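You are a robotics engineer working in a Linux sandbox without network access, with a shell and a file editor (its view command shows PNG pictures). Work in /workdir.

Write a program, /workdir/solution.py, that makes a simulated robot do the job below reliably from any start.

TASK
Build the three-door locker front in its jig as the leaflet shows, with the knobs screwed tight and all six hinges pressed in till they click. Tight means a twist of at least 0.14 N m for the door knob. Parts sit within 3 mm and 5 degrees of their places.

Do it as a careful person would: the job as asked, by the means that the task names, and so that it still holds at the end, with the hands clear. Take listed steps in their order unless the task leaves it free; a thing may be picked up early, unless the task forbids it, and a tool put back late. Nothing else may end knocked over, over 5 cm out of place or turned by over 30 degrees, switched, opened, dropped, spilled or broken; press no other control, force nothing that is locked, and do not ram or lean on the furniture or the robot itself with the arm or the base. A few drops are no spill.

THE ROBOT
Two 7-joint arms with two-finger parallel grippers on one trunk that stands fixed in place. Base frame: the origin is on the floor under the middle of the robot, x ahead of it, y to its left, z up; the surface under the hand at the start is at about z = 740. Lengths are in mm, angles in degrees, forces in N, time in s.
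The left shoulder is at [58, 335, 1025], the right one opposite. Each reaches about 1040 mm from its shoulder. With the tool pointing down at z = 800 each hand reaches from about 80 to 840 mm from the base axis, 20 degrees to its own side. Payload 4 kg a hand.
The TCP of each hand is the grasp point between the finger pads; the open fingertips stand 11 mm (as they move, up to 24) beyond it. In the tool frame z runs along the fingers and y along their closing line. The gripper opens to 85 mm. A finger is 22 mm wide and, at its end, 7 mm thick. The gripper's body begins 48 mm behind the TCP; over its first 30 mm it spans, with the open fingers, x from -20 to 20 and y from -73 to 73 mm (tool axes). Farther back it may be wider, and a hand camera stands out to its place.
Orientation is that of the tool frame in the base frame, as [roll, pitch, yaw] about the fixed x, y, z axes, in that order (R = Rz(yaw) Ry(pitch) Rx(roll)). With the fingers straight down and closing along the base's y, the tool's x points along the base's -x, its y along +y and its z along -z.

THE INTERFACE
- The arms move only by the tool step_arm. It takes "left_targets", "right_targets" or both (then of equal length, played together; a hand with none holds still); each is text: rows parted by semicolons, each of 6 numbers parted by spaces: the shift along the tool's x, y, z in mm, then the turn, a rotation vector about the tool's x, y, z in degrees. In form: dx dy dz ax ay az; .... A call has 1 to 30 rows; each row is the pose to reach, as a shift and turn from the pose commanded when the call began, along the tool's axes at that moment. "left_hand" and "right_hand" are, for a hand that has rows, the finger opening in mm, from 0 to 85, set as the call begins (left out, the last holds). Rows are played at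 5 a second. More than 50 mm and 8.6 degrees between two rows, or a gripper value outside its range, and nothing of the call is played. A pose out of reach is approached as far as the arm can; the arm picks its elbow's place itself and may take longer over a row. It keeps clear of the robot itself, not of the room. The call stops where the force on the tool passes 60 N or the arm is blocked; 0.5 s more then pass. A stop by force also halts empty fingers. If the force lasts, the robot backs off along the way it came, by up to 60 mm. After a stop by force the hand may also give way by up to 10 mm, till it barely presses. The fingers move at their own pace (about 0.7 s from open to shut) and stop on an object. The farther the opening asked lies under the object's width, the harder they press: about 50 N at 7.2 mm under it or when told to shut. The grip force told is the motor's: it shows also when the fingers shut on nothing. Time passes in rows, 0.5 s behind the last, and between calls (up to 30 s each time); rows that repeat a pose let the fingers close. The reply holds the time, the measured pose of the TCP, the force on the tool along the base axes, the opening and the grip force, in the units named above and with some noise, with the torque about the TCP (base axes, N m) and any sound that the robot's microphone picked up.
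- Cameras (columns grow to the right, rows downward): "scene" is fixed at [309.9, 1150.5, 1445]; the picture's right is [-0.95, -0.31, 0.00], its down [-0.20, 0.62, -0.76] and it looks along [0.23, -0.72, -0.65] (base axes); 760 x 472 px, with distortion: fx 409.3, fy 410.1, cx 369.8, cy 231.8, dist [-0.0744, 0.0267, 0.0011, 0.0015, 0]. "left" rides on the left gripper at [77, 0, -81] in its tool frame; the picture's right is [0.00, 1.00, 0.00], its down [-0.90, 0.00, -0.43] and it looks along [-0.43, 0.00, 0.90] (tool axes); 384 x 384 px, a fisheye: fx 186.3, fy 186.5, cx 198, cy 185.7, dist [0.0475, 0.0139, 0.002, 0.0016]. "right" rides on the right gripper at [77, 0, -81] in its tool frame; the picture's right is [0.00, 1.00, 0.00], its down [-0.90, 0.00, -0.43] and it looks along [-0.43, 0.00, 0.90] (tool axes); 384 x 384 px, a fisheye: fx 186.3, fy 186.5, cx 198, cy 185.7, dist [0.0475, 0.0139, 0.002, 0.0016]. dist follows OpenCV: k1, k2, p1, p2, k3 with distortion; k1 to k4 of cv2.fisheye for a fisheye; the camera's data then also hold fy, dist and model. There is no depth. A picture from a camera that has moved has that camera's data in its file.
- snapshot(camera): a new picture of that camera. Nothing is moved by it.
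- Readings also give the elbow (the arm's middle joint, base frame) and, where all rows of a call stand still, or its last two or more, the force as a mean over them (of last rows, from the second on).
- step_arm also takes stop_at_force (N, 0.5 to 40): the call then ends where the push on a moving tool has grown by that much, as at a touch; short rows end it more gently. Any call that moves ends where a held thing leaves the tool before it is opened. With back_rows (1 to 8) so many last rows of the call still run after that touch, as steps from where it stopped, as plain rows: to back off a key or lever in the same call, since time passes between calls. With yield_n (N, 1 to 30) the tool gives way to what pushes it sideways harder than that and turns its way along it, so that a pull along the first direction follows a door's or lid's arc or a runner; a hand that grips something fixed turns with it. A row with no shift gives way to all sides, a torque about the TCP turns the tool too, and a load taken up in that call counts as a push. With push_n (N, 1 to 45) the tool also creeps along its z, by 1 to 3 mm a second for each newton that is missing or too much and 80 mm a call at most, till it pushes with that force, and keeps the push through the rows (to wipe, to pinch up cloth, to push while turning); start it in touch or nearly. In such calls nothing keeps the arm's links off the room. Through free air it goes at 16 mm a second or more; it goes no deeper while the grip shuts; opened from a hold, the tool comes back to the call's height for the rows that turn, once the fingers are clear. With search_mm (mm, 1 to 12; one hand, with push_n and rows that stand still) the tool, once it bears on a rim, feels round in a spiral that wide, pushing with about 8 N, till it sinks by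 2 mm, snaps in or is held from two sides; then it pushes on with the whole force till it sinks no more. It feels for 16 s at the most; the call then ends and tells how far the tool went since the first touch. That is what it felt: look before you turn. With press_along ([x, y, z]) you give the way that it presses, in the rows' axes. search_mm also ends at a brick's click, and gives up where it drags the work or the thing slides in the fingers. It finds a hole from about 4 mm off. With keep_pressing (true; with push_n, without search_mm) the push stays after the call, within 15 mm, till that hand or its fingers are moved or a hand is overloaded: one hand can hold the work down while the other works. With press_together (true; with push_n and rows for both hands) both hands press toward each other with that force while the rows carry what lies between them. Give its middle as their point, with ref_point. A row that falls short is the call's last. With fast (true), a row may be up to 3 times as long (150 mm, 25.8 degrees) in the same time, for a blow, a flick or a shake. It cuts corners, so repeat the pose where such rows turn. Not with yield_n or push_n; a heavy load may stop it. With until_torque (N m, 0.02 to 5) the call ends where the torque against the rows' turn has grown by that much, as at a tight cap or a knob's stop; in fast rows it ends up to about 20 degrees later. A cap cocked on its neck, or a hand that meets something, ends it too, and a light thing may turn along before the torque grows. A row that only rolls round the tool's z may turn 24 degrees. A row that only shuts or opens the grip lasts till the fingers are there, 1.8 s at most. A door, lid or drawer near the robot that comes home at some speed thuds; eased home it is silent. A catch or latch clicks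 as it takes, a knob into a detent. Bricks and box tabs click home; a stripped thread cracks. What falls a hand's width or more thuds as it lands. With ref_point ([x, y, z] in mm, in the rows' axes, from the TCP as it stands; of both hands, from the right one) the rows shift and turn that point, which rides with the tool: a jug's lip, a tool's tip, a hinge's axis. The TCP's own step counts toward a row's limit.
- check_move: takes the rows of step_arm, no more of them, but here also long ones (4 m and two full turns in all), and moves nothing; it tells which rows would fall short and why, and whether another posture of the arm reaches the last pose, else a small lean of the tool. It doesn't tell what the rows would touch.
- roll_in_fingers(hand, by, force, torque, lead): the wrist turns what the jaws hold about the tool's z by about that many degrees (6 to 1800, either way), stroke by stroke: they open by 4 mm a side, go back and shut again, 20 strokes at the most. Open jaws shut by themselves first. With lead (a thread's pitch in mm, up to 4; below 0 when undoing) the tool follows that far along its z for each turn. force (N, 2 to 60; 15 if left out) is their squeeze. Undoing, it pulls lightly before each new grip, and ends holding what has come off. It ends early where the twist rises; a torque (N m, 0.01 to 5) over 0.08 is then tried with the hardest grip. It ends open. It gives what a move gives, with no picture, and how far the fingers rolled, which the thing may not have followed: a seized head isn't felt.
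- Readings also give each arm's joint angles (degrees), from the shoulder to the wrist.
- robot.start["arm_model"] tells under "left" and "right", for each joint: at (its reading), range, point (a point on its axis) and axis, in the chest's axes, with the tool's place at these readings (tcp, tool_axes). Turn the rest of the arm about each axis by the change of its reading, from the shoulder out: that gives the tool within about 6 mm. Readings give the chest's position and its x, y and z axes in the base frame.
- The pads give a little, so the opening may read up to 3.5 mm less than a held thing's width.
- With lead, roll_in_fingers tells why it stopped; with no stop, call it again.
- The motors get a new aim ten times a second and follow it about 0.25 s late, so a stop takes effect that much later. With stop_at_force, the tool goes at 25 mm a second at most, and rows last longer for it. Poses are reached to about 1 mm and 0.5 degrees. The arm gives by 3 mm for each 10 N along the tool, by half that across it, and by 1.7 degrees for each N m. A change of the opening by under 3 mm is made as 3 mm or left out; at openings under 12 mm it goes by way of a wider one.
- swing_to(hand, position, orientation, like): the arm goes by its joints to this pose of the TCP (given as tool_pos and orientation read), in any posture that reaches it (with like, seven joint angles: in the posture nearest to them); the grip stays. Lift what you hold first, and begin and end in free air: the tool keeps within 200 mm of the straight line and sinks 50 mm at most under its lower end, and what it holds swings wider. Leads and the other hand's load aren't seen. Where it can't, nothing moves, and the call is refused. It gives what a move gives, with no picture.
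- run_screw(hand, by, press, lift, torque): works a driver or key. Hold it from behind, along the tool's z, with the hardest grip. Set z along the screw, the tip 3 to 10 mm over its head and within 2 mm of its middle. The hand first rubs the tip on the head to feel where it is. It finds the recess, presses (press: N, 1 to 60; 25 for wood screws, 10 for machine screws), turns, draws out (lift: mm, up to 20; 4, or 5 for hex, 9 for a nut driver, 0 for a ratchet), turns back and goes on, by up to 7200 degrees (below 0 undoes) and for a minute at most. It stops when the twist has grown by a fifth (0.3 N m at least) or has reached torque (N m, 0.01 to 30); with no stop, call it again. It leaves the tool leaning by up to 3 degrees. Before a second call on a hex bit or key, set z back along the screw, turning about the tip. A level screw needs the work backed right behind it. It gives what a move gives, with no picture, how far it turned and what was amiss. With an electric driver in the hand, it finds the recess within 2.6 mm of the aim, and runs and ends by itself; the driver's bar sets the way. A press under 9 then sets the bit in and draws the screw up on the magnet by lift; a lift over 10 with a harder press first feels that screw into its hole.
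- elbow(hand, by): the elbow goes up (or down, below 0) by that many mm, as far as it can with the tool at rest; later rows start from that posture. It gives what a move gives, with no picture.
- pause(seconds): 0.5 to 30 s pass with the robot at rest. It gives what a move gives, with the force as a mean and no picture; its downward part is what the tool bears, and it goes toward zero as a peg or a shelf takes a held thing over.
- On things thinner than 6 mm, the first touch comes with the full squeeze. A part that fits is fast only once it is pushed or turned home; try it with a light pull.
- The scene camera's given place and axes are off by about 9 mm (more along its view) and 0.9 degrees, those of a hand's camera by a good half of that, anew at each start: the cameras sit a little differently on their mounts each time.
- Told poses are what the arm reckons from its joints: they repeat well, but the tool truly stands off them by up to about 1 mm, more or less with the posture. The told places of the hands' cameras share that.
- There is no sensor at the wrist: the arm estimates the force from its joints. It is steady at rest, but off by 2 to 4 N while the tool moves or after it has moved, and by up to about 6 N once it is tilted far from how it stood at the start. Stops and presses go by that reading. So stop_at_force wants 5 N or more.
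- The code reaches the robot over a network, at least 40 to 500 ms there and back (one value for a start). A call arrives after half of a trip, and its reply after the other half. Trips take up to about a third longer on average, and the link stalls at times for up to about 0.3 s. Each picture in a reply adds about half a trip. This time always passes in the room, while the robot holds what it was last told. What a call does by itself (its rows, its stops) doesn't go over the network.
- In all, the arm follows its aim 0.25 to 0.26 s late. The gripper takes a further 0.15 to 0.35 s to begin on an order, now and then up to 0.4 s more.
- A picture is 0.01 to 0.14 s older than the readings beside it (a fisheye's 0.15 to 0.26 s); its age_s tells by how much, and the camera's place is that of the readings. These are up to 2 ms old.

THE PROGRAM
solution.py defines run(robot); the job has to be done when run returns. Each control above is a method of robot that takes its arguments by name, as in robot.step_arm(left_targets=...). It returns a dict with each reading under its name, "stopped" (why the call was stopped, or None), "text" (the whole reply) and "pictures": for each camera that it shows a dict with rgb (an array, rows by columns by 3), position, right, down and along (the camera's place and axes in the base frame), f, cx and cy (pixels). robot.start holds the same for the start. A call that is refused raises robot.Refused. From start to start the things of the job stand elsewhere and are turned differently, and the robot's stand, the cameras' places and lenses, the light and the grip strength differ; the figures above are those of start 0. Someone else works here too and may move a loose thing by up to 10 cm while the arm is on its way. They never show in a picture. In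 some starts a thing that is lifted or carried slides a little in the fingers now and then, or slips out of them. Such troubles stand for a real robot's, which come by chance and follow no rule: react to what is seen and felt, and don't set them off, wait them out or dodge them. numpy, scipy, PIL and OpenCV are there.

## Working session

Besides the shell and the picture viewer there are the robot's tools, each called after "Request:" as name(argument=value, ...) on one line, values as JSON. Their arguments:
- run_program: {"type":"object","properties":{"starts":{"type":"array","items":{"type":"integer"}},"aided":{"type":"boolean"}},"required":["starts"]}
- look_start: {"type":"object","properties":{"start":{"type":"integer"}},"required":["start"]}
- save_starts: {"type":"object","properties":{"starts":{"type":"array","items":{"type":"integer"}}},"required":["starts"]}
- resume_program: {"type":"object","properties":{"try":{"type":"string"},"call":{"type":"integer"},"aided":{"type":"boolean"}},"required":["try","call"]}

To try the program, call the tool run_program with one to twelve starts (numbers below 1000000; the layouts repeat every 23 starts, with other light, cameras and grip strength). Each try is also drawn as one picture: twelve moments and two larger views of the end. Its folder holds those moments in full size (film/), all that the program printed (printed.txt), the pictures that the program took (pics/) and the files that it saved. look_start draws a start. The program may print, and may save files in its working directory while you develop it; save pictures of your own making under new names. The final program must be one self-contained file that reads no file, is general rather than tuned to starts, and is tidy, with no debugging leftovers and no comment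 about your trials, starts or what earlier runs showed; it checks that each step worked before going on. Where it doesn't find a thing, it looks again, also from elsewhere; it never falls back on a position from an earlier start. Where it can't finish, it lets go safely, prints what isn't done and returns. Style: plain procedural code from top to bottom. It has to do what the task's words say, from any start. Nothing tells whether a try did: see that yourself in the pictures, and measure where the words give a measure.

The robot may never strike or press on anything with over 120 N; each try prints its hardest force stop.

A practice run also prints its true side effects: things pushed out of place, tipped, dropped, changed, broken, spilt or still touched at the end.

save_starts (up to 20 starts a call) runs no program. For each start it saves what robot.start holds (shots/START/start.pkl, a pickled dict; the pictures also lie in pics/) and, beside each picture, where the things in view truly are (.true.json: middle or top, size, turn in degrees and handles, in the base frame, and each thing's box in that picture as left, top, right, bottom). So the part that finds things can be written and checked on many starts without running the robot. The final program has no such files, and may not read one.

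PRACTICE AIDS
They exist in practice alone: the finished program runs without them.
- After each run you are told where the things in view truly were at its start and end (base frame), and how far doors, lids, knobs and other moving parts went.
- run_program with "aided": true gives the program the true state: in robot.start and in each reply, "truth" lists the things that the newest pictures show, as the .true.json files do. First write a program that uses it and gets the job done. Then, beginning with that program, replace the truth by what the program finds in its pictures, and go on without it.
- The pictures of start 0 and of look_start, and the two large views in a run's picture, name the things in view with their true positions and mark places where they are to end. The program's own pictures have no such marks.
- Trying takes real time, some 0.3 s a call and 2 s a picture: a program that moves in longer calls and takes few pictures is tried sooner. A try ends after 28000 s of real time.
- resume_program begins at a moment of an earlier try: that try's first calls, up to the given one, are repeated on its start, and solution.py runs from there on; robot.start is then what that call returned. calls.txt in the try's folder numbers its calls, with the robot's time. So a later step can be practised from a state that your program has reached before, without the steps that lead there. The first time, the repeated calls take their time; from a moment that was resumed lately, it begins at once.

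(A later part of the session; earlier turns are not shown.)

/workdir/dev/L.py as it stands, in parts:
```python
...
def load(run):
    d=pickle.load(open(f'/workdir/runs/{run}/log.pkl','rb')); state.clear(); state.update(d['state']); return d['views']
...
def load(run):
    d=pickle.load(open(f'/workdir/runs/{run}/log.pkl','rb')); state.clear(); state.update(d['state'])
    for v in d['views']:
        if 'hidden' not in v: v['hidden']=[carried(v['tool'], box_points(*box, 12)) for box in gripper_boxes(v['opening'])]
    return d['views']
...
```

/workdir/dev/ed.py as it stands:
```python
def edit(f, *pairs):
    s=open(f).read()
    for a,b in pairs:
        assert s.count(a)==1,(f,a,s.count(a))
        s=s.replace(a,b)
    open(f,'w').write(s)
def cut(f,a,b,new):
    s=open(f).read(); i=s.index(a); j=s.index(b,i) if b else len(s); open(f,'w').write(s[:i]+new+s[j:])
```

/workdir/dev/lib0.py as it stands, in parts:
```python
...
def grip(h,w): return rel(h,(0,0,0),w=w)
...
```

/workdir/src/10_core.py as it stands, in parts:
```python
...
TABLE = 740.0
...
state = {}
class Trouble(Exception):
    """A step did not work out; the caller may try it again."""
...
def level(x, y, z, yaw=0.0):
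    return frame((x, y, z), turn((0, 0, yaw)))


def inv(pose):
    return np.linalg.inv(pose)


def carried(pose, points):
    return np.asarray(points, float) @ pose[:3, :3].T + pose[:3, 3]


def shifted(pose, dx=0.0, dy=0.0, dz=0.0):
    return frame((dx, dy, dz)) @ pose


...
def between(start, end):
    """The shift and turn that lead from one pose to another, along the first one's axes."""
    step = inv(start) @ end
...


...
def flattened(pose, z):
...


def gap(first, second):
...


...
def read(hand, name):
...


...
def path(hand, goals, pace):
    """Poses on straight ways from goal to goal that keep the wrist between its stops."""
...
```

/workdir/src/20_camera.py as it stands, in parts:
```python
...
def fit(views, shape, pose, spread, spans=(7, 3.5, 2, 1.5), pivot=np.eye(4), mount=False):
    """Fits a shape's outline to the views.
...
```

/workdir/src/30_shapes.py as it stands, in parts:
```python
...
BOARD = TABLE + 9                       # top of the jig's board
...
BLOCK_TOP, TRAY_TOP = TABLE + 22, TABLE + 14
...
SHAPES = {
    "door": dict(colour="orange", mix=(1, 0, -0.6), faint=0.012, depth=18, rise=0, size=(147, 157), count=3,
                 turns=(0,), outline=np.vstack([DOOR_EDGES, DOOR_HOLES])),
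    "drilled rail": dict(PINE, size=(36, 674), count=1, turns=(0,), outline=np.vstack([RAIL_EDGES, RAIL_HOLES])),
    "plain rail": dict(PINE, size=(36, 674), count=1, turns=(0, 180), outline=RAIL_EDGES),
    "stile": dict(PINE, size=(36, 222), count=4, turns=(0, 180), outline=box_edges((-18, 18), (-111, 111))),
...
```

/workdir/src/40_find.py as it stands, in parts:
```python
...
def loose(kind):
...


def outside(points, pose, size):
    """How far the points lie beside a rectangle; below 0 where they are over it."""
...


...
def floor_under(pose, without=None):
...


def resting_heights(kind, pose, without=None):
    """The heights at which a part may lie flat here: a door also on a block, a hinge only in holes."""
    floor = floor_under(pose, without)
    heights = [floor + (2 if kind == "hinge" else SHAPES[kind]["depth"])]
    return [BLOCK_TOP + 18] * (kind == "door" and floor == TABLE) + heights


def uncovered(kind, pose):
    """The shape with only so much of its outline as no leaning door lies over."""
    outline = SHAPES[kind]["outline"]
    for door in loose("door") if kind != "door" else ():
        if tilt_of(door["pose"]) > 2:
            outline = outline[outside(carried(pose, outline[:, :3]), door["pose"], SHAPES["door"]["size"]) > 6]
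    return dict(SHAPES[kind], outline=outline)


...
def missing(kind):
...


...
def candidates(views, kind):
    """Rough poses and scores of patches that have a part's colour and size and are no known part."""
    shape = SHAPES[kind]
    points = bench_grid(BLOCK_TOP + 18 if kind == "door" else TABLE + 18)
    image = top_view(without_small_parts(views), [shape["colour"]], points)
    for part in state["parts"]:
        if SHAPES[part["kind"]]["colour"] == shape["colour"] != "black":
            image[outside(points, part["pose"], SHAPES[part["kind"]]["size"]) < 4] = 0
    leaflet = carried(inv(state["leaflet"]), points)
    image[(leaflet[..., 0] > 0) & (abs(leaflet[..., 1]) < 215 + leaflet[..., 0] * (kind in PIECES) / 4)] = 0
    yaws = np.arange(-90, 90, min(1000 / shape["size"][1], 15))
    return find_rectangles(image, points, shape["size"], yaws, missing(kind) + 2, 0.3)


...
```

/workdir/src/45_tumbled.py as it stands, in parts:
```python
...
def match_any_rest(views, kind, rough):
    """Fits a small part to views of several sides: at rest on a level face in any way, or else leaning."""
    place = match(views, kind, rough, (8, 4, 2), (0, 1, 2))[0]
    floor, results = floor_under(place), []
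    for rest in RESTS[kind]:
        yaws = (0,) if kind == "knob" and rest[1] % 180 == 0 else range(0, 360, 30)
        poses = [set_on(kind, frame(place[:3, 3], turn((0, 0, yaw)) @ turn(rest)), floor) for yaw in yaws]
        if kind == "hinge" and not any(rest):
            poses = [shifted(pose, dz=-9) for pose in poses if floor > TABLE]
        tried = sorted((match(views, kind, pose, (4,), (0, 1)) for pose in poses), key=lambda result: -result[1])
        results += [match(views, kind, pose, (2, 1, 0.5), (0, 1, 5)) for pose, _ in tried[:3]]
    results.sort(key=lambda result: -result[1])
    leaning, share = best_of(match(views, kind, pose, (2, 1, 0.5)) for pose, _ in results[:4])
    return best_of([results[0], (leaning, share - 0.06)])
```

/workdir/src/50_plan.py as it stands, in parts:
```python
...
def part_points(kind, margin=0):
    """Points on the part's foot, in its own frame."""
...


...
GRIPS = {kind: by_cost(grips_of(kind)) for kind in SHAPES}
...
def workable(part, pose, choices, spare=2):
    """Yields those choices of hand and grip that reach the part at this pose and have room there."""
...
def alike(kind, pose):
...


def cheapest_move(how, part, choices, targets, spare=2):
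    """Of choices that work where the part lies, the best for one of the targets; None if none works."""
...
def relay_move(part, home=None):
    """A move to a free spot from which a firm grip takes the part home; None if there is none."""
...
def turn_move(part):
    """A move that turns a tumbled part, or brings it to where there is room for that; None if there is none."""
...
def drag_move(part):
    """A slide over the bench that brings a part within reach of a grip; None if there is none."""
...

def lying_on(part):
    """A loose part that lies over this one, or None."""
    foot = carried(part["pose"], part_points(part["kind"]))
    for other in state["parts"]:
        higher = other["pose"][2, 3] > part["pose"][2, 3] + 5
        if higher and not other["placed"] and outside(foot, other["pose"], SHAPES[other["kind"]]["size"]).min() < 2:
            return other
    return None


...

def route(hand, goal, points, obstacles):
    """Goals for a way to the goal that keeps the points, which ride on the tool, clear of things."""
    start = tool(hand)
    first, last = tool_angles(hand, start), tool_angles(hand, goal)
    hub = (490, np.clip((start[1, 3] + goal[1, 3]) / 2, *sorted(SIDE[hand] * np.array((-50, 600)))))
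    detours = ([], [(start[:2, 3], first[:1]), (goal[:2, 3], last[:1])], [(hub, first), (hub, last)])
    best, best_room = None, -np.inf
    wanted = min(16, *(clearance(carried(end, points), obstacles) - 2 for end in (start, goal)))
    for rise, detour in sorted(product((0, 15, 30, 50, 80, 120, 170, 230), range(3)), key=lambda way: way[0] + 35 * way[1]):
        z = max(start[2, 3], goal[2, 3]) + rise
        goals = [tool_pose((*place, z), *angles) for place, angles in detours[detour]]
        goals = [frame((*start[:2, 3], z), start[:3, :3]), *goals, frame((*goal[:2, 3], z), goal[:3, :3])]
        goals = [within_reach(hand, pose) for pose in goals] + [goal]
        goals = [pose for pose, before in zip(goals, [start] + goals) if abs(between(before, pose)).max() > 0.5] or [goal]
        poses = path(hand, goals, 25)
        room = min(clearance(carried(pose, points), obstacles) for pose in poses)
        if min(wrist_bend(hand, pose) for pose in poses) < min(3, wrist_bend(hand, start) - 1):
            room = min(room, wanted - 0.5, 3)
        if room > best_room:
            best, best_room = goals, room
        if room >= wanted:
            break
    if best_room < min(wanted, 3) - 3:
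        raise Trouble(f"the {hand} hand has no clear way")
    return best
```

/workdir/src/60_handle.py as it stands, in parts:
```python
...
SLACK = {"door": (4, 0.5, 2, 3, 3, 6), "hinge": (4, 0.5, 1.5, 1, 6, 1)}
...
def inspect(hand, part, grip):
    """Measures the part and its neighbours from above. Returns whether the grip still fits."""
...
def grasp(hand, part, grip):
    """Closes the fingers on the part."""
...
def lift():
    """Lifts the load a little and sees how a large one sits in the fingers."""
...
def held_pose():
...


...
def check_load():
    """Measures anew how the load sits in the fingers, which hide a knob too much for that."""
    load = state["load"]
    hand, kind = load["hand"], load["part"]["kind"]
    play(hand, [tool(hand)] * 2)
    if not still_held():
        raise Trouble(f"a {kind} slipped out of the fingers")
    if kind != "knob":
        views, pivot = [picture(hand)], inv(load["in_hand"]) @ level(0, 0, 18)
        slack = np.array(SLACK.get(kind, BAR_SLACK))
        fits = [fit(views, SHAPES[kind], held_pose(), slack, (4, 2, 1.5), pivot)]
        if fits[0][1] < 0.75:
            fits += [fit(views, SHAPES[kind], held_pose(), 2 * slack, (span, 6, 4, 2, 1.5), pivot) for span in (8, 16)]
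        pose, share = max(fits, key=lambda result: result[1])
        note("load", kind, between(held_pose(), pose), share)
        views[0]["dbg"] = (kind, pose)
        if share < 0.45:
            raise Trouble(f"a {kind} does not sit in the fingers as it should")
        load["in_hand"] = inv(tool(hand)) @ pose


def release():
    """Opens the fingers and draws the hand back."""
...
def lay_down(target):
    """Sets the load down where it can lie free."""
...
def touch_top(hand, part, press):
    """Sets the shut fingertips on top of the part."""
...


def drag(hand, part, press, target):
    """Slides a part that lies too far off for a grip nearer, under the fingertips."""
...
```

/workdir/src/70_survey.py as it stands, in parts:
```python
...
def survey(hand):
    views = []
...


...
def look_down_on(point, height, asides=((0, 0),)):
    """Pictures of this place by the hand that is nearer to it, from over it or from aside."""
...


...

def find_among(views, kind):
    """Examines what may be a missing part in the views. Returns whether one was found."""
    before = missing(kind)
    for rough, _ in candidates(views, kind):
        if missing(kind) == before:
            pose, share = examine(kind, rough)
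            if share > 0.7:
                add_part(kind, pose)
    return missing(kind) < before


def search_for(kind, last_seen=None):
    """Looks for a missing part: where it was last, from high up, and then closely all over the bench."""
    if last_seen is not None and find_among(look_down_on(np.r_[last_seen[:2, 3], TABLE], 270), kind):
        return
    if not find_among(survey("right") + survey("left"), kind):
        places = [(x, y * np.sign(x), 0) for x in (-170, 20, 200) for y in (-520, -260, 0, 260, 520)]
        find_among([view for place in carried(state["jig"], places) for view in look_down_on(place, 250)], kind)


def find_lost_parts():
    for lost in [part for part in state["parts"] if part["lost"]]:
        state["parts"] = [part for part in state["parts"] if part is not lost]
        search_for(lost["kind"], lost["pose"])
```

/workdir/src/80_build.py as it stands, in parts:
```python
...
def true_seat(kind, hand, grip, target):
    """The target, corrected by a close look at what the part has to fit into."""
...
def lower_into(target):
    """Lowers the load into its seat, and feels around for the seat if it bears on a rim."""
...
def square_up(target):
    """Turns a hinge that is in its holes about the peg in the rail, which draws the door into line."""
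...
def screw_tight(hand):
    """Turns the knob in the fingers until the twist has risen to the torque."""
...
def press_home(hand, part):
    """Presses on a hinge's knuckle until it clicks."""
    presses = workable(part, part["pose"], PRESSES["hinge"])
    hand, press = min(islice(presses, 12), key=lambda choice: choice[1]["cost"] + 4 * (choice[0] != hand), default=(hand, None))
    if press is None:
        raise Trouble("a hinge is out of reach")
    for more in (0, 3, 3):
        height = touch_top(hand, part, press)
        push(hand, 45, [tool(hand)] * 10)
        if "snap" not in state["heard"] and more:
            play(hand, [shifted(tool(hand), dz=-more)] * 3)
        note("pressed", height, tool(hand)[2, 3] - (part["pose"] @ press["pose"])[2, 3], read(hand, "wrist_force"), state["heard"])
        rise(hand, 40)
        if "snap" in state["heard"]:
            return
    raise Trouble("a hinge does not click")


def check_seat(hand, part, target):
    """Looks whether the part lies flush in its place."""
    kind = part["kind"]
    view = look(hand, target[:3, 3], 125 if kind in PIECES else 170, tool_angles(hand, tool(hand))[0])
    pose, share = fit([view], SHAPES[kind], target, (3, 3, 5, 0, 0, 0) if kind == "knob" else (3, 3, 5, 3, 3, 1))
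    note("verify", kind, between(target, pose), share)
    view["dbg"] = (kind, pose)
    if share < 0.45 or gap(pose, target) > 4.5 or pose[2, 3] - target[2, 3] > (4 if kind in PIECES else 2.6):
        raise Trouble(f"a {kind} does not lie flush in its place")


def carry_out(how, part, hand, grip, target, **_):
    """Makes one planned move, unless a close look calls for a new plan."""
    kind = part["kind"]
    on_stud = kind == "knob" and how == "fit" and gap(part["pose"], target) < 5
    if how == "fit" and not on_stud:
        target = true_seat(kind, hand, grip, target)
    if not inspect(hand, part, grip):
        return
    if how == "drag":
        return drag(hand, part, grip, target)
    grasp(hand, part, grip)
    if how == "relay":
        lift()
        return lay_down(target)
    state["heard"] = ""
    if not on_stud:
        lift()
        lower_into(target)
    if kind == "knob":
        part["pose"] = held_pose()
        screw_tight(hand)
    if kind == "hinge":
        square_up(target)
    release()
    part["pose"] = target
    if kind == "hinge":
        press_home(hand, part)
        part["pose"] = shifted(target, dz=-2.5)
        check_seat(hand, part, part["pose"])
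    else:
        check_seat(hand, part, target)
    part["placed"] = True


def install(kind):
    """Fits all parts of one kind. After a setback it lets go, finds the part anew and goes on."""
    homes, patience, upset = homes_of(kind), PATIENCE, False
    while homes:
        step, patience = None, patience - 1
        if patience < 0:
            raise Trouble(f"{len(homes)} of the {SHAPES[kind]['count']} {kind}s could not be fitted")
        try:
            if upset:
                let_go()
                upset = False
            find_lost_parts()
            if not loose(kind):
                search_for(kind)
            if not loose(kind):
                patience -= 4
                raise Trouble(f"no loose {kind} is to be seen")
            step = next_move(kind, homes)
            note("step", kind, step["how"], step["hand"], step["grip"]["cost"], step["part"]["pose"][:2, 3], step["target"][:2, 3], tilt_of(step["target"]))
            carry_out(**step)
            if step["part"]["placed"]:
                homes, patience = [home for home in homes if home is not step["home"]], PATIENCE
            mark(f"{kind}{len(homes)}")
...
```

```bash
cd /workdir; grep "load hinge" runs/017_start*/notes.txt runs/019_start0/notes.txt | awk '$NF<0.8'; cat dev/show.py dev/crop.py dev/zoom.py
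```

```text
runs/017_start0/notes.txt:[354 t1212 v85] load hinge [-0.58  0.15  0.09  0.1   1.43 -0.54] 0.34
runs/017_start0/notes.txt:[398 t1292 v94] load hinge [-0.4   0.14  0.27  0.05 -0.23 -0.07] 0.76
runs/017_start2/notes.txt:[420 t1312 v100] load hinge [-0.62  0.12 -0.01  0.02 -0.57 -0.28] 0.49
runs/017_start3/notes.txt:[329 t1181 v80] load hinge [-1.3  -0.14  0.29 -0.13  0.17 -0.03] 0.41
runs/017_start3/notes.txt:[374 t1263 v89] load hinge [-0.43 -0.08 -0.35 -0.01 -0.16  0.1 ] 0.34
runs/017_start3/notes.txt:[394 t1308 v93] load hinge [-0.62 -0.1  -0.13 -0.04  0.14  0.15] 0.34
runs/017_start3/notes.txt:[414 t1349 v97] load hinge [-0.68  0.09 -0.36  0.03  0.69  0.36] 0.34
runs/017_start3/notes.txt:[434 t1391 v101] load hinge [-0.62 -0.06 -0.03 -0.01  0.72 -0.16] 0.34
runs/017_start3/notes.txt:[454 t1433 v105] load hinge [-1.06 -0.07  0.02  0.19  5.75 -0.14] 0.72
runs/017_start3/notes.txt:[478 t1472 v110] load hinge [-0.34  0.   -0.11  0.11  0.8   0.2 ] 0.34
runs/017_start6/notes.txt:[366 t1257 v86] load hinge [-0.84  0.35 -0.04  0.21  2.34 -0.05] 0.71
runs/019_start0/notes.txt:[554 t1792 v110] load hinge [-0.74  0.16 -0.56  0.02  0.14  0.15] 0.65
runs/019_start0/notes.txt:[600 t1870 v118] load hinge [-0.02 -0.62  1.15 -4.36  0.29 -0.26] 0.65
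runs/019_start0/notes.txt:[661 t2012 v132] load hinge [-2.34  0.7   0.76  0.14  5.29  0.48] 0.45
exec(open('/workdir/dev/L.py').read())
d=pickle.load(open(f'/workdir/runs/{sys.argv[1]}/log.pkl','rb')); state.update(d['state']); V=d['views']; ims=[]
sc=2 if len(sys.argv)<7 else 1.3
for n in sys.argv[2:]:
    v=V[int(n)]; im=cv2.resize(v['rgb'][:,:,::-1],None,fx=sc,fy=sc,interpolation=cv2.INTER_CUBIC)
    if 'dbg' in v and not n.startswith('0'): draw(v,SHAPES[v['dbg'][0]] if isinstance(v['dbg'][0],str) else v['dbg'][0],v['dbg'][1],sc,im)
    cv2.putText(im,f"{n} {v['stack'][-2:]}",(5,20),0,0.5,(255,255,255),1); ims.append(im)
c=2 if len(ims)<5 else 3
while len(ims)%c and len(ims)>1: ims.append(ims[0]*0)
cv2.imwrite('/workdir/m.png',np.vstack([np.hstack(ims[i:i+c]) for i in range(0,len(ims),c)]))
"crop.py RUN x y z size n n ... : top-view crops"
exec(open('/workdir/dev/L.py').read())
V=load(sys.argv[1]); x,y,z,w=map(float,sys.argv[2:6]); ns=[int(n) for n in sys.argv[6:]]
if not ns: ns=[v['n'] for v in steepest(V,level(x,y,z))[:3]]
ims=[topim(V[n],x,y,z,w,w,w/330) for n in ns]
for n,im in zip(ns,ims): cv2.putText(im,str(n),(5,15),0,0.5,(255,255,255),1)
cv2.imwrite('/workdir/m.png',np.hstack(ims))
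"zoom.py RUN  n:x:y:z ... : zoomed crops facing the camera"
exec(open('/workdir/dev/L.py').read())
V=load(sys.argv[1]); ims=[]
for a in sys.argv[2:]:
    n,*p=map(float,a.split(':')); v=V[int(n)]; p=np.array(p)
    C=camera_of(v)[:3,3]; z=p-C; z/=np.linalg.norm(z); x=np.cross(z,UP); x/=np.linalg.norm(x); y=np.cross(z,x)
    u,w=np.meshgrid(np.arange(-35,35,.28),np.arange(-35,35,.28)); m=pixels(v,p+u[...,None]*x+w[...,None]*y).astype(np.float32)
    im=cv2.remap(v['rgb'],m[...,0],m[...,1],cv2.INTER_CUBIC)[:,:,::-1]; im=(255*(im/255)**.6).astype(np.uint8).copy(); cv2.putText(im,f'{int(n)} {np.degrees(np.arcsin(-z[2])):.0f}',(5,15),0,0.5,(255,255,255),1); ims.append(im)
while len(ims)%5 and len(ims)>5: ims.append(ims[0]*0)
cv2.imwrite('/workdir/m.png',np.vstack([np.hstack(ims[i:i+5]) for i in range(0,len(ims),5)]))
```

```bash
cd /workdir; cat > dev/t7.py <<'EOF'
exec(open('/workdir/dev/L.py').read())
for run in ('017_start0','017_start2','017_start3','017_start6','019_start0'):
    V=load(run); out=[]
    for v in V:
        if 'check_load' in v['stack'] and v.get('dbg',[0])[0]=='hinge':
            pose=v['dbg'][1]; pivot=inv(inv(v['tool'])@pose)@level(0,0,18)
            p,s=fit([v],SHAPES['hinge'],pose,np.array(SLACK['hinge']),(4,2,1.5),pivot)
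            out.append(f"{v['n']}:{s:.2f}")
    print(run,' '.join(out))
EOF
python3 dev/t7.py; python3 dev/show.py 019_start0 110 118 132 131
```

```text
017_start0 80:0.84 81:0.86 85:0.34 89:0.88 90:0.88 94:0.76 95:0.88 99:0.88 100:0.88 104:0.88 105:0.88 109:0.88 110:0.88
017_start2 100:0.49 101:0.87 105:0.88 106:0.88 110:0.85 111:0.87 115:0.88 116:0.86 120:0.88 121:0.88 125:0.87
017_start3 80:0.41 84:0.88 85:0.88 89:0.34 93:0.34 97:0.34 101:0.34 105:0.72 106:0.88 110:0.34 114:0.86 115:0.88 119:0.88 123:0.88 124:0.88 128:0.88 129:0.88 133:0.88 134:0.88
017_start6 81:0.86 82:0.86 86:0.71 87:0.86 91:0.86 92:0.86 96:0.86 97:0.84 101:0.86 102:0.86 106:0.84 107:0.86
019_start0 110:0.65 114:0.88 118:0.65 132:0.45
```

View /workdir/m.png

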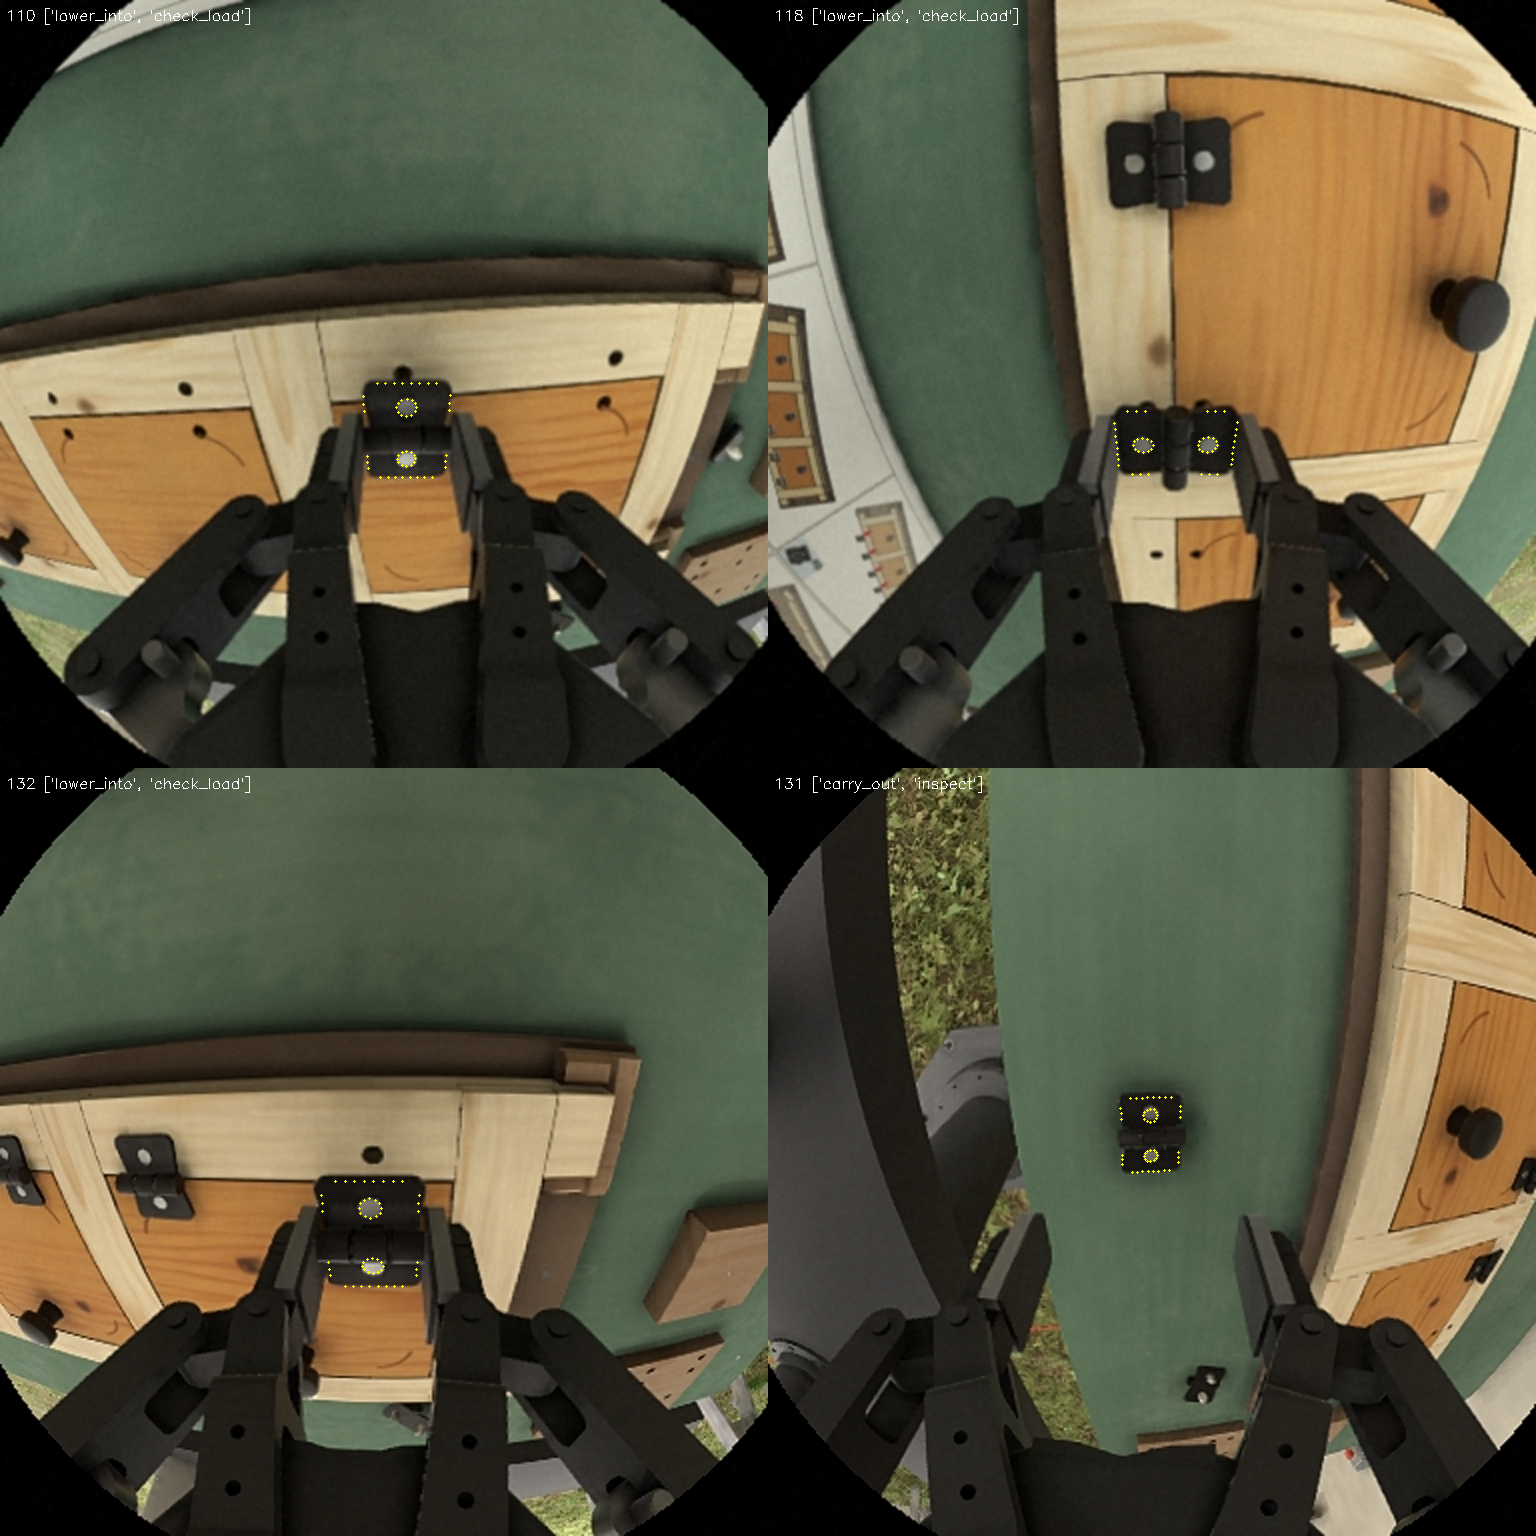

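```bash
cd /workdir; grep -h " load " runs/017_start*/notes.txt | grep -v hinge | awk '$NF<0.8'; grep -h " inspect " runs/017_start*/notes.txt runs/019_start0/notes.txt| awk '$NF<0.8'; grep -h " down " runs/017_start0/notes.txt runs/019_start0/notes.txt | head -40
```

```text
[222 t382 v65] load door [-0.04 -0.42  0.37 -0.18 -0.8  -0.17] 0.51
[277 t506 v75] load door [-0.08 -0.3   0.33 -0.3   0.2  -0.13] 0.75
[317 t572 v85] load door [-0.2  -0.08  0.27  0.09  0.37  0.14] 0.78
[204 t378 v60] load door [-0.02 -0.47 -0.18 -0.06 -0.52  0.11] 0.79
[235 t409 v66] load door [-0.07  0.16 -0.   -0.03  0.28 -0.04] 0.78
[265 t654 v72] inspect knob [-0.82 -2.63  0.    0.    0.    0.  ] 0.72
[204 t371 v58] inspect stile [3.39 4.45 0.   0.   0.   5.65] 0.16
[217 t400 v61] inspect stile [-0.2   6.21  0.    0.    0.    7.18] 0.24
[236 t436 v68] inspect knob [ 0.15 -1.69  0.    0.    0.    0.  ] 0.77
[301 t931 v76] inspect knob [-0.4  -0.16  0.    0.    0.   -0.  ] 0.77
[246 t434 v69] inspect knob [-1.15 -1.1   0.    0.    0.    0.  ] 0.72
[279 t703 v73] inspect knob [-0.64 -0.21  0.    0.    0.    0.  ] 0.77
[313 t965 v77] inspect knob [-2.01  1.37  0.    0.    0.   -0.  ] 0.72
[266 t731 v74] inspect knob [ 0.7  -0.27  0.    0.    0.    0.  ] 0.72
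[451 t1214 v88] inspect knob [0.02 0.49 0.   0.   0.   0.  ] 0.74
[506 t1523 v100] inspect knob [-1.08  0.   -3.33 -7.61  0.    2.47] 0.79
[526 t1556 v106] inspect knob [-1.23 -0.06  0.    0.    0.    0.  ] 0.74
[633 t1955 v125] inspect hinge [-1.44  0.95  0.52 -0.   -0.    0.  ] 0.79
[654 t1998 v131] inspect hinge [ -4.76   0.14 -10.64   7.     0.05  -0.79] 0.71
[64 t118 v24] down [ 0.59  0.05 -0.07  0.25  0.12 -0.05]
[85 t148 v30] down [ 0.16 -0.4   0.06  0.13  0.03 -0.25]
[104 t177 v35] down [-0.2   0.87  0.23 -0.04  0.27 -0.11]
[123 t205 v40] down [-0.21 -0.2   0.51  0.34 -0.11  0.07]
[143 t240 v45] down [-0.8  -0.82 -0.8   0.17  0.34  0.1 ]
[164 t283 v50] down [-0.17  0.09  1.81 -0.29 -0.1   0.12]
[185 t322 v55] down [ 0.17 -0.15  0.95 -0.07  0.16  0.05]
[205 t356 v60] down [ 0.1  -0.62  0.81 -0.19 -0.07 -0.07]
[224 t386 v65] down [ 0.52 -0.1  -0.23  0.08 -0.16 -0.03]
[242 t424 v68] down [-0.23 -0.19  4.9   0.   -0.    0.34]
[274 t670 v72] down [ 0.16 -0.39  9.   -0.05 -0.09 -0.01]
[306 t927 v76] down [ 0.01  0.24  9.7  -0.04 -0.14  0.24]
[332 t1168 v81] down [-0.26  0.12  1.22  0.1  -0.3   0.28]
[379 t1264 v90] down [-0.4  -0.39  1.78  0.21  0.1  -0.14]
[403 t1300 v95] down [-0.31 -0.01  7.51  0.09 -0.07  0.07]
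[430 t1346 v100] down [-0.32 -0.22  1.61  0.28 -0.2  -0.19]
[455 t1386 v105] down [ 0.13 -0.11  7.91  0.31 -0.02 -0.04]
[481 t1445 v110] down [-0.56 -0.32  1.82  0.05 -0.1  -0.17]
[419 t969 v80] down [ 0.03 -0.38  9.7  -0.09  0.05 -0.26]
[459 t1230 v88] down [ 0.62  0.03 10.6  -0.1  -0.1   0.24]
[535 t1572 v106] down [ 0.11  0.16  9.4  -0.1  -0.1   0.24]
[556 t1796 v110] down [-0.57 -0.15 -1.66 -0.08  0.14 -0.31]
[579 t1834 v114] down [-0.22 -0.06 -1.36  0.07 -0.2   0.21]
[604 t1875 v118] down [ 0.28  0.42  4.16 -0.01  0.   -0.06]
[663 t2016 v132] down [ 0.39 -0.09 -1.37  0.02 -0.41  0.05]
```

```bash
cd /workdir; cat > /tmp/p1.py <<'EOF'
import sys; sys.path.insert(0,'/workdir/dev')
from ed import *
cut('src/40_find.py','def resting_heights','def uncovered','''def resting_heights(kind, pose, without=None):
    """The heights at which a part may lie flat here: a door also on a block, a hinge also in holes."""
    floor = floor_under(pose, without)
    heights = [floor + SHAPES[kind]["depth"]] + [floor + 2] * (kind == "hinge" and floor > BOARD)
    return [BLOCK_TOP + 18] * (kind == "door" and floor == TABLE) + sorted(heights, key=lambda z: abs(z - pose[2, 3]))


''')
edit('src/40_find.py',('''    leaflet = carried(inv(state["leaflet"]), points)
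''','''    image[:5] = 0
    leaflet = carried(inv(state["leaflet"]), points)
'''))
edit('src/45_tumbled.py',('''            poses = [shifted(pose, dz=-9) for pose in poses if floor > TABLE]
''','''            poses += [shifted(pose, dz=-9) for pose in poses if floor > BOARD]
'''))
cut('src/50_plan.py','def lying_on','def route','''def overlap(part, kind, pose):
    """Whether a part reaches over the place that a part of this kind has at this pose."""
    return outside(carried(pose, part_points(kind)), part["pose"], SHAPES[part["kind"]]["size"]).min() < 2


def lies_in(part, home):
    limits = (3, 3, 6 if part["kind"] == "knob" else 3.5 if part["kind"] == "hinge" else 2, 5, 5, 16)
    return any((abs(between(pose, part["pose"])) < limits).all() for pose in alike(part["kind"], home))


def in_the_way(part, home):
    """A loose part that lies over this one or askew over the home, or None."""
    for other in state["parts"]:
        above = other["pose"][2, 3] > part["pose"][2, 3] + 5 and overlap(other, part["kind"], part["pose"])
        if not other["placed"] and (above or overlap(other, part["kind"], home) and not lies_in(other, home)):
            return other
    return None


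def next_move(kind, homes):
    """The next move toward filling the homes with the loose parts of this kind."""
    firm = [(hand, grip) for hand, grip in GRIPS[kind] if grip["firm"]]
    plans, costs = [], []
    for part in loose(kind):
        choices = list(workable(part, part["pose"], firm))
        for home in homes:
            found, obstacle = cheapest_move("fit", part, choices, alike(kind, home)), in_the_way(part, home)
            plans.append((part, home, found, obstacle))
            costs.append((found["cost"] if found else 60 + gap(part["pose"], home) / 100)
                         + 100 * bool(obstacle) - 200 * lies_in(part, home))
    rows, columns = linear_sum_assignment(np.reshape(costs, (-1, len(homes))))
    for k in sorted(rows * len(homes) + columns, key=lambda k: costs[k]):
        part, home, found, obstacle = plans[k]
        if obstacle:
            found = relay_move(obstacle) or turn_move(obstacle) or obstacle is part and found
        else:
            found = found or relay_move(part, home) or turn_move(part) or drag_move(part)
        if found:
            return dict(found, home=home)
    raise Trouble(f"no {kind} is within reach of a grip")


''')
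edit('src/60_handle.py',('if share < 0.45:','if share < (0.55 if kind == "hinge" else 0.45):'))
edit('src/70_survey.py',('''def find_among(views, kind):
    """Examines what may be a missing part in the views. Returns whether one was found."""
    before = missing(kind)
    for rough, _ in candidates(views, kind):
''','''def find_among(views, kind, near):
    """Examines what may be a missing part in the views, the nearest first. Returns whether one was found."""
    before = missing(kind)
    for rough, _ in sorted(candidates(views, kind), key=lambda found: gap(found[0], near) - 500 * found[1]):
'''))
cut('src/70_survey.py','def search_for','def find_lost_parts','''def search_for(kind, near):
    """Looks for a missing part: near a given place, from high up, and then closely all over the bench."""
    if find_among(look_down_on(np.r_[near[:2, 3], TABLE], 270), kind, near):
        return
    if not find_among(survey("right") + survey("left"), kind, near):
        places = [(x, y * np.sign(x), 0) for x in (-170, 20, 200) for y in (-520, -260, 0, 260, 520)]
        find_among([view for place in carried(state["jig"], places) for view in look_down_on(place, 250)], kind, near)


''')
edit('src/80_build.py',('''        height = touch_top(hand, part, press)
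''','''        height = touch_top(hand, part, press)
        if abs(height) > 5:
            raise Trouble("a hinge is not in its holes")
'''),('search_for(kind)\n','search_for(kind, state["jig"])\n'))
cut('src/80_build.py','def carry_out','def install','''def carry_out(how, part, hand, grip, target, **_):
    """Makes one planned move, unless a close look calls for a new plan."""
    kind = part["kind"]
    in_place = how == "fit" and lies_in(part, target)
    if how == "fit" and not in_place:
        target = true_seat(kind, hand, grip, target)
    if not inspect(hand, part, grip):
        return
    if how == "drag":
        return drag(hand, part, grip, target)
    if how == "relay":
        grasp(hand, part, grip)
        lift()
        return lay_down(target)
    if in_place:
        target = flattened(part["pose"], target[2, 3])
    if kind == "knob" or not in_place:
        grasp(hand, part, grip)
        if not in_place:
            lift()
            lower_into(target)
        if kind == "knob":
            part["pose"] = held_pose()
            screw_tight(hand)
        if kind == "hinge":
            square_up(target)
        release()
    part["pose"] = target
    check_seat(hand, part)
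    if kind == "hinge":
        press_home(hand, part)
    part["placed"] = True


''')
edit('src/80_build.py',('''def check_seat(hand, part, target):
    """Looks whether the part lies flush in its place."""
    kind = part["kind"]
''','''def check_seat(hand, part):
    """Looks whether the part lies flush in its place."""
    kind, target = part["kind"], part["pose"]
'''))
EOF
python3 /tmp/p1.py; grep -h "verify knob\|verify hinge" runs/017_start0/notes.txt runs/019_start0/notes.txt; grep -n "heard" src/*.py; grep -h "heard" runs/017_start*/moves.txt runs/019_start0/moves.txt | awk '{print $3, $(NF-1), $NF}' | sort | uniq -c
```

```text
[249 t616 v69] verify knob [ 0.51 -0.09  1.02  0.    0.   -0.  ] 0.99
[282 t882 v73] verify knob [-1.9  -0.61  1.67  0.    0.   -0.  ] 0.99
[314 t1136 v77] verify knob [-0.41 -1.67  1.83  0.    0.   -0.  ] 0.99
[342 t1187 v82] verify hinge [ 0.36 -0.64 -0.12  0.45 -0.55  0.08] 0.84
[388 t1278 v91] verify hinge [-0.02 -0.7  -0.41  1.29  0.69  1.16] 0.86
[413 t1317 v96] verify hinge [ 0.49 -0.24 -0.23  0.48  0.35  0.12] 0.86
[439 t1359 v101] verify hinge [ 0.61 -0.4   1.02  0.85  0.2   0.74] 0.86
[465 t1416 v106] verify hinge [ 0.73 -0.37 -0.33  1.    0.1   0.72] 0.91
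[490 t1459 v111] verify hinge [ 0.01 -0.25 -0.55 -0.05  0.56  0.05] 0.86
[427 t1168 v81] verify knob [-0.53  0.85  1.12  0.    0.   -0.  ] 0.99
[467 t1442 v89] verify knob [ 0.37  1.36  1.46  0.    0.   -0.  ] 0.99
[543 t1771 v107] verify knob [-0.03  0.66  1.51  0.    0.   -0.  ] 0.99
[566 t1811 v111] verify hinge [ 0.68 -0.48  0.09  0.6   0.62  3.77] 0.86
[589 t1848 v115] verify hinge [ 0.34 -0.21 -0.01  0.33  0.57  2.06] 0.86
[614 t1907 v119] verify hinge [ 0.29 -0.17 -0.51  0.79  1.17  0.41] 0.91
src/10_core.py:160:    state["heard"] += "".join(line for line in reply["text"].splitlines() if line.startswith("heard"))
src/80_build.py:118:        if "snap" not in state["heard"] and more:
src/80_build.py:120:        note("pressed", height, tool(hand)[2, 3] - (part["pose"] @ press["pose"])[2, 3], read(hand, "wrist_force"), state["heard"])
src/80_build.py:122:        if "snap" in state["heard"]:
src/80_build.py:204:    state.update(robot=robot, reading=robot.start, load=None, heard="")
      1 carry_out/lower_into measured one']
     25 carry_out/press_home ['heard: snap']
      9 rise/move ['heard: pop']
      7 rise/move ['heard: snap']
```

```bash
cd /workdir; grep -h -B2 "rise/move.*heard" runs/017_start0/moves.txt runs/019_start0/moves.txt | sed 's/J\[.*\] F/F/' | cut -c1-200 | head -60;  grep -h "heard" runs/017_start*/moves.txt | grep lower_into | sed 's/J\[.*\] F/F/' | cut -c1-700
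```

```text
383 t1271 press_home/touch_top step l [624.3 214.6 802.2] [176.   0.   0.] r585 F[-0.8 -0.6 -0.4] w0.0 ["stopped in row 11 (left hand): the force on the tool changed by as much as was asked; the comma
384 t1274 carry_out/press_home step l [624.3 214.4 801.2] [176.   1.   0.] r582 F[-18.1   3.7  44.2] w0.0 ['heard: snap']
385 t1275 rise/move step l [624.1 214.3 812.2] [176.   0.   0.] r586 F[ 0.5 -0.1 -0.1] w0.0 ['heard: pop']
386 t1276 rise/move step l [624.9 214.3 841.8] [176.   0.   0.] r592 F[-0.2 -1.6  0.1] w0.0 ['heard: snap']
--
434 t1353 press_home/touch_top step l [623.6 409.7 802.2] [176.  -0.   0.] r578 F[-0.9  0.2  0.1] w0.0 ["stopped in row 9 (left hand): the force on the tool changed by as much as was asked; the comman
435 t1355 carry_out/press_home step l [623.9 409.7 801.3] [176.   0.   0.] r576 F[-16.   -1.8  44.6] w0.0 ['heard: snap']
436 t1356 rise/move step l [623.3 409.5 813.7] [176.  -0.   0.] r579 F[-0.3 -0.4 -1. ] w0.0 ['heard: pop']
--
460 t1410 press_home/touch_top step l [623.8 310.1 802.1] [177.   0.  -0.] r572 F[0.8 0.1 0.9] w0.0 ["stopped in row 11 (left hand): the force on the tool changed by as much as was asked; the commande
461 t1412 carry_out/press_home step l [623.6 310.  800.8] [177.   0.   0.] r570 F[-17.1   0.   45.4] w0.0 ['heard: snap']
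462 t1414 rise/move step l [623.9 309.2 813.9] [177.   0.   0.] r575 F[ 2.3 -0.2 -1.1] w0.0 ['heard: pop']
463 t1415 rise/move step l [624.2 310.6 841.1] [177.   0.   0.] r580 F[-0.7 -1.1  0.2] w0.0 ['heard: snap']
--
485 t1452 press_home/touch_top step l [624.2 505.3 802.1] [178.   0.  -0.] r596 F[-0.4 -0.4  0. ] w0.0 ["stopped in row 10 (left hand): the force on the tool changed by as much as was asked; the comma
486 t1455 carry_out/press_home step l [624.4 505.1 800.7] [177.   1.  -0.] r594 F[-16.6  -5.1  44.4] w0.0 ['heard: snap']
487 t1456 rise/move step l [623.6 506.  811.2] [178.   0.  -0.] r597 F[ 0.1 -0.3  0.1] w0.0 ['heard: pop']
488 t1457 rise/move step l [624.6 504.4 841.1] [178.   0.  -0.] r603 F[-0.1 -0.2 -0.7] w0.0 ['heard: snap']
404 t1303 carry_out/lower_into step l [624.2 113.  792. ] [179.  -1.  -0.] r618 F[ 1.6  0.  -0.4] w32.0 ['the left tool went since the first touch: [-0.1, -0.4, -6.9]', 'heard: snap', 'stopped in row 3 (left hand): it sank and bears again, or is held from two sides; the commanded pose is now the measured one']
```

```bash
cd /workdir; ls runs/017_start0 runs/019_start0 | head -40; grep -n "heard" runs/017_start*/moves.txt runs/019_start0/moves.txt runs/016_start0/moves.txt runs/015*/moves.txt| sed 's/J\[.*\] F/F/' | cut -c1-190; sed -n 436,440p runs/017_start0/moves.txt | cut -c1-300
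```

```text
runs/017_start0:
calls.txt
film
film.png
log.pkl
moves.txt
notes.txt
pics
printed.txt
solution.py

runs/019_start0:
calls.txt
film
film.png
log.pkl
moves.txt
notes.txt
pics
printed.txt
solution.py
runs/017_start0/moves.txt:256:338 t1183 carry_out/press_home step r [625.2  17.1 801.3] [-1. -0. -0.] r671 F[-16.6 -11.4  44.9] w0.0 ['heard: snap']
runs/017_start0/moves.txt:293:384 t1274 carry_out/press_home step l [624.3 214.4 801.2] [176.   1.   0.] r582 F[-18.1   3.7  44.2] w0.0 ['heard: snap']
runs/017_start0/moves.txt:294:385 t1275 rise/move step l [624.1 214.3 812.2] [176.   0.   0.] r586 F[ 0.5 -0.1 -0.1] w0.0 ['heard: pop']
runs/017_start0/moves.txt:295:386 t1276 rise/move step l [624.9 214.3 841.8] [176.   0.   0.] r592 F[-0.2 -1.6  0.1] w0.0 ['heard: snap']
runs/017_start0/moves.txt:308:404 t1303 carry_out/lower_into step l [624.2 113.  792. ] [179.  -1.  -0.] r618 F[ 1.6  0.  -0.4] w32.0 ['the left tool went since the first touch: [-0.1, -0.4,
runs/017_start0/moves.txt:334:435 t1355 carry_out/press_home step l [623.9 409.7 801.3] [176.   0.   0.] r576 F[-16.   -1.8  44.6] w0.0 ['heard: snap']
runs/017_start0/moves.txt:335:436 t1356 rise/move step l [623.3 409.5 813.7] [176.  -0.   0.] r579 F[-0.3 -0.4 -1. ] w0.0 ['heard: pop']
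runs/017_start0/moves.txt:355:461 t1412 carry_out/press_home step l [623.6 310.  800.8] [177.   0.   0.] r570 F[-17.1   0.   45.4] w0.0 ['heard: snap']
runs/017_start0/moves.txt:356:462 t1414 rise/move step l [623.9 309.2 813.9] [177.   0.   0.] r575 F[ 2.3 -0.2 -1.1] w0.0 ['heard: pop']
runs/017_start0/moves.txt:357:463 t1415 rise/move step l [624.2 310.6 841.1] [177.   0.   0.] r580 F[-0.7 -1.1  0.2] w0.0 ['heard: snap']
runs/017_start0/moves.txt:375:486 t1455 carry_out/press_home step l [624.4 505.1 800.7] [177.   1.  -0.] r594 F[-16.6  -5.1  44.4] w0.0 ['heard: snap']
runs/017_start0/moves.txt:376:487 t1456 rise/move step l [623.6 506.  811.2] [178.   0.  -0.] r597 F[ 0.1 -0.3  0.1] w0.0 ['heard: pop']
runs/017_start0/moves.txt:377:488 t1457 rise/move step l [624.6 504.4 841.1] [178.   0.  -0.] r603 F[-0.1 -0.2 -0.7] w0.0 ['heard: snap']
runs/017_start2/moves.txt:329:431 t1332 carry_out/press_home step l [674.7 162.3 801. ] [178.   1.   0.] r643 F[-21.4   4.5  44.3] w0.0 ['heard: snap']
runs/017_start2/moves.txt:349:456 t1371 carry_out/press_home step l [674.6 262.8 801.2] [178.   0.   0.] r625 F[-18.2   2.8  45. ] w0.0 ['heard: snap']
runs/017_start2/moves.txt:370:482 t1408 carry_out/press_home step l [674.7  67.1 801.1] [179.   0.  -0.] r677 F[-21.    7.4  45.9] w0.0 ['heard: snap']
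runs/017_start2/moves.txt:390:507 t1450 carry_out/press_home step l [674.5 358.4 801.1] [179.   0.   0.] r622 F[-19.5  -0.9  44.8] w0.0 ['heard: snap']
runs/017_start2/moves.txt:409:531 t1490 carry_out/press_home step l [675.  459.4 801.5] [176.   1.  -0.] r633 F[-20.7  -4.   44.5] w0.0 ['heard: snap']
runs/017_start2/moves.txt:410:532 t1491 rise/move step l [675.5 459.4 809.9] [176.   0.   0.] r635 F[-0.8 -1.2 -1.2] w0.0 ['heard: pop']
runs/017_start3/moves.txt:272:358 t1234 carry_out/press_home step r [626.9  18.1 801.1] [-3. -0.  0.] r672 F[-13.6 -10.5  44.6] w0.0 ['heard: snap']
runs/017_start3/moves.txt:273:359 t1235 rise/move step r [625.7  16.6 807.6] [-3.  0. -0.] r674 F[-0.5 -2.  -1.1] w0.0 ['heard: pop']
runs/017_start3/moves.txt:274:360 t1236 rise/move step r [626.5  18.1 841. ] [-3. -0.  0.] r679 F[-0.7 -0.5 -1. ] w0.0 ['heard: snap']
runs/017_start3/moves.txt:357:464 t1454 carry_out/press_home step l [624.  212.5 801.2] [179.   0.   0.] r583 F[-16.9   2.9  44.7] w0.0 ['heard: snap']
runs/017_start3/moves.txt:392:508 t1534 carry_out/press_home step l [624.6 112.4 801.1] [178.   0.   1.] r613 F[-17.3   4.1  46.4] w0.0 ['heard: snap']
runs/017_start3/moves.txt:422:547 t1596 carry_out/press_home step l [625.5 409.3 801.4] [178.   0.  -0.] r577 F[-15.8  -2.4  45.4] w0.0 ['heard: snap']
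runs/017_start3/moves.txt:423:548 t1597 rise/move step l [625.2 409.3 814.3] [178.  -0.  -0.] r581 F[ 0.  -0.3 -0.9] w0.0 ['heard: pop']
runs/017_start3/moves.txt:424:549 t1598 rise/move step l [625.3 409.3 841.4] [178.  -0.  -0.] r586 F[-1.4 -0.2 -0.8] w0.0 ['heard: snap']
runs/017_start3/moves.txt:442:572 t1638 carry_out/press_home step l [624.  309.2 801.3] [180.   0.   0.] r572 F[-16.1  -0.4  46.6] w0.0 ['heard: snap']
runs/017_start3/moves.txt:463:598 t1687 carry_out/press_home step l [624.  505.3 801.4] [177.   1.   0.] r594 F[-14.5  -4.3  44.8] w0.0 ['heard: snap']
runs/017_start3/moves.txt:464:599 t1688 rise/move step l [623.5 504.9 813.7] [177.  -0.   0.] r599 F[ 0.1 -0.3 -0.1] w0.0 ['heard: pop']
runs/017_start3/moves.txt:465:600 t1689 rise/move step l [623.6 505.4 841.4] [177.   0.  -0.] r602 F[ 0.1 -0.1 -0.1] w0.0 ['heard: snap']
runs/017_start6/moves.txt:269:352 t1238 carry_out/press_home step l [673.8 213.3 801.4] [179.   0.  -0.] r632 F[-19.2   6.8  44.1] w0.0 ['heard: snap']
runs/017_start6/moves.txt:288:376 t1275 carry_out/press_home step l [674.6 117.4 801.1] [179.   1.   0.] r656 F[-18.    7.6  44.9] w0.0 ['heard: snap']
runs/017_start6/moves.txt:308:401 t1316 carry_out/press_home step l [674.1 313.2 801.1] [179.   0.  -0.] r621 F[-18.3   2.1  44.2] w0.0 ['heard: snap']
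runs/017_start6/moves.txt:328:426 t1358 carry_out/press_home step l [674.3 409.  801.1] [179.   0.  -0.] r624 F[-17.3   0.2  45.3] w0.0 ['heard: snap']
runs/017_start6/moves.txt:348:451 t1400 carry_out/press_home step l [674.5 509.4 801.3] [176.   0.   0.] r646 F[-16.6  -2.8  44.1] w0.0 ['heard: snap']
runs/017_start6/moves.txt:349:452 t1402 rise/move step l [674.1 510.5 809.7] [176.  -0.   0.] r649 F[ 0.5  0.1 -0.3] w0.0 ['heard: pop']
runs/017_start6/moves.txt:350:453 t1403 rise/move step l [674.6 508.5 841.7] [176.   0.   0.] r652 F[ 1.8  2.4 -0.2] w0.0 ['heard: snap']
runs/017_start6/moves.txt:368:476 t1445 carry_out/press_home step l [673.8 605.5 801.1] [177.   0.  -0.] r677 F[-19.2  -6.7  44.6] w0.0 ['heard: snap']
runs/019_start0/moves.txt:223:562 t1807 carry_out/press_home step l [624.1 114.  800.7] [176.   0.  -0.] r613 F[-18.1   8.9  45.3] w0.0 ['heard: snap']
runs/019_start0/moves.txt:242:585 t1844 carry_out/press_home step l [623.7 213.  800.6] [179.   0.  -0.] r583 F[-17.1   4.9  46. ] w0.0 ['heard: snap']
runs/019_start0/moves.txt:263:610 t1903 carry_out/press_home step l [624.1 309.5 800.8] [179.   0.  -0.] r572 F[-17.3   0.4  44.6] w0.0 ['heard: snap']
runs/015_start0/moves.txt:246:326 t1171 run/do step r [626.4  17.9 801.4] [-182.    0.   -0.] r673 F[-15.4 -10.2  44.5] w0.0 ['heard: snap']
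```

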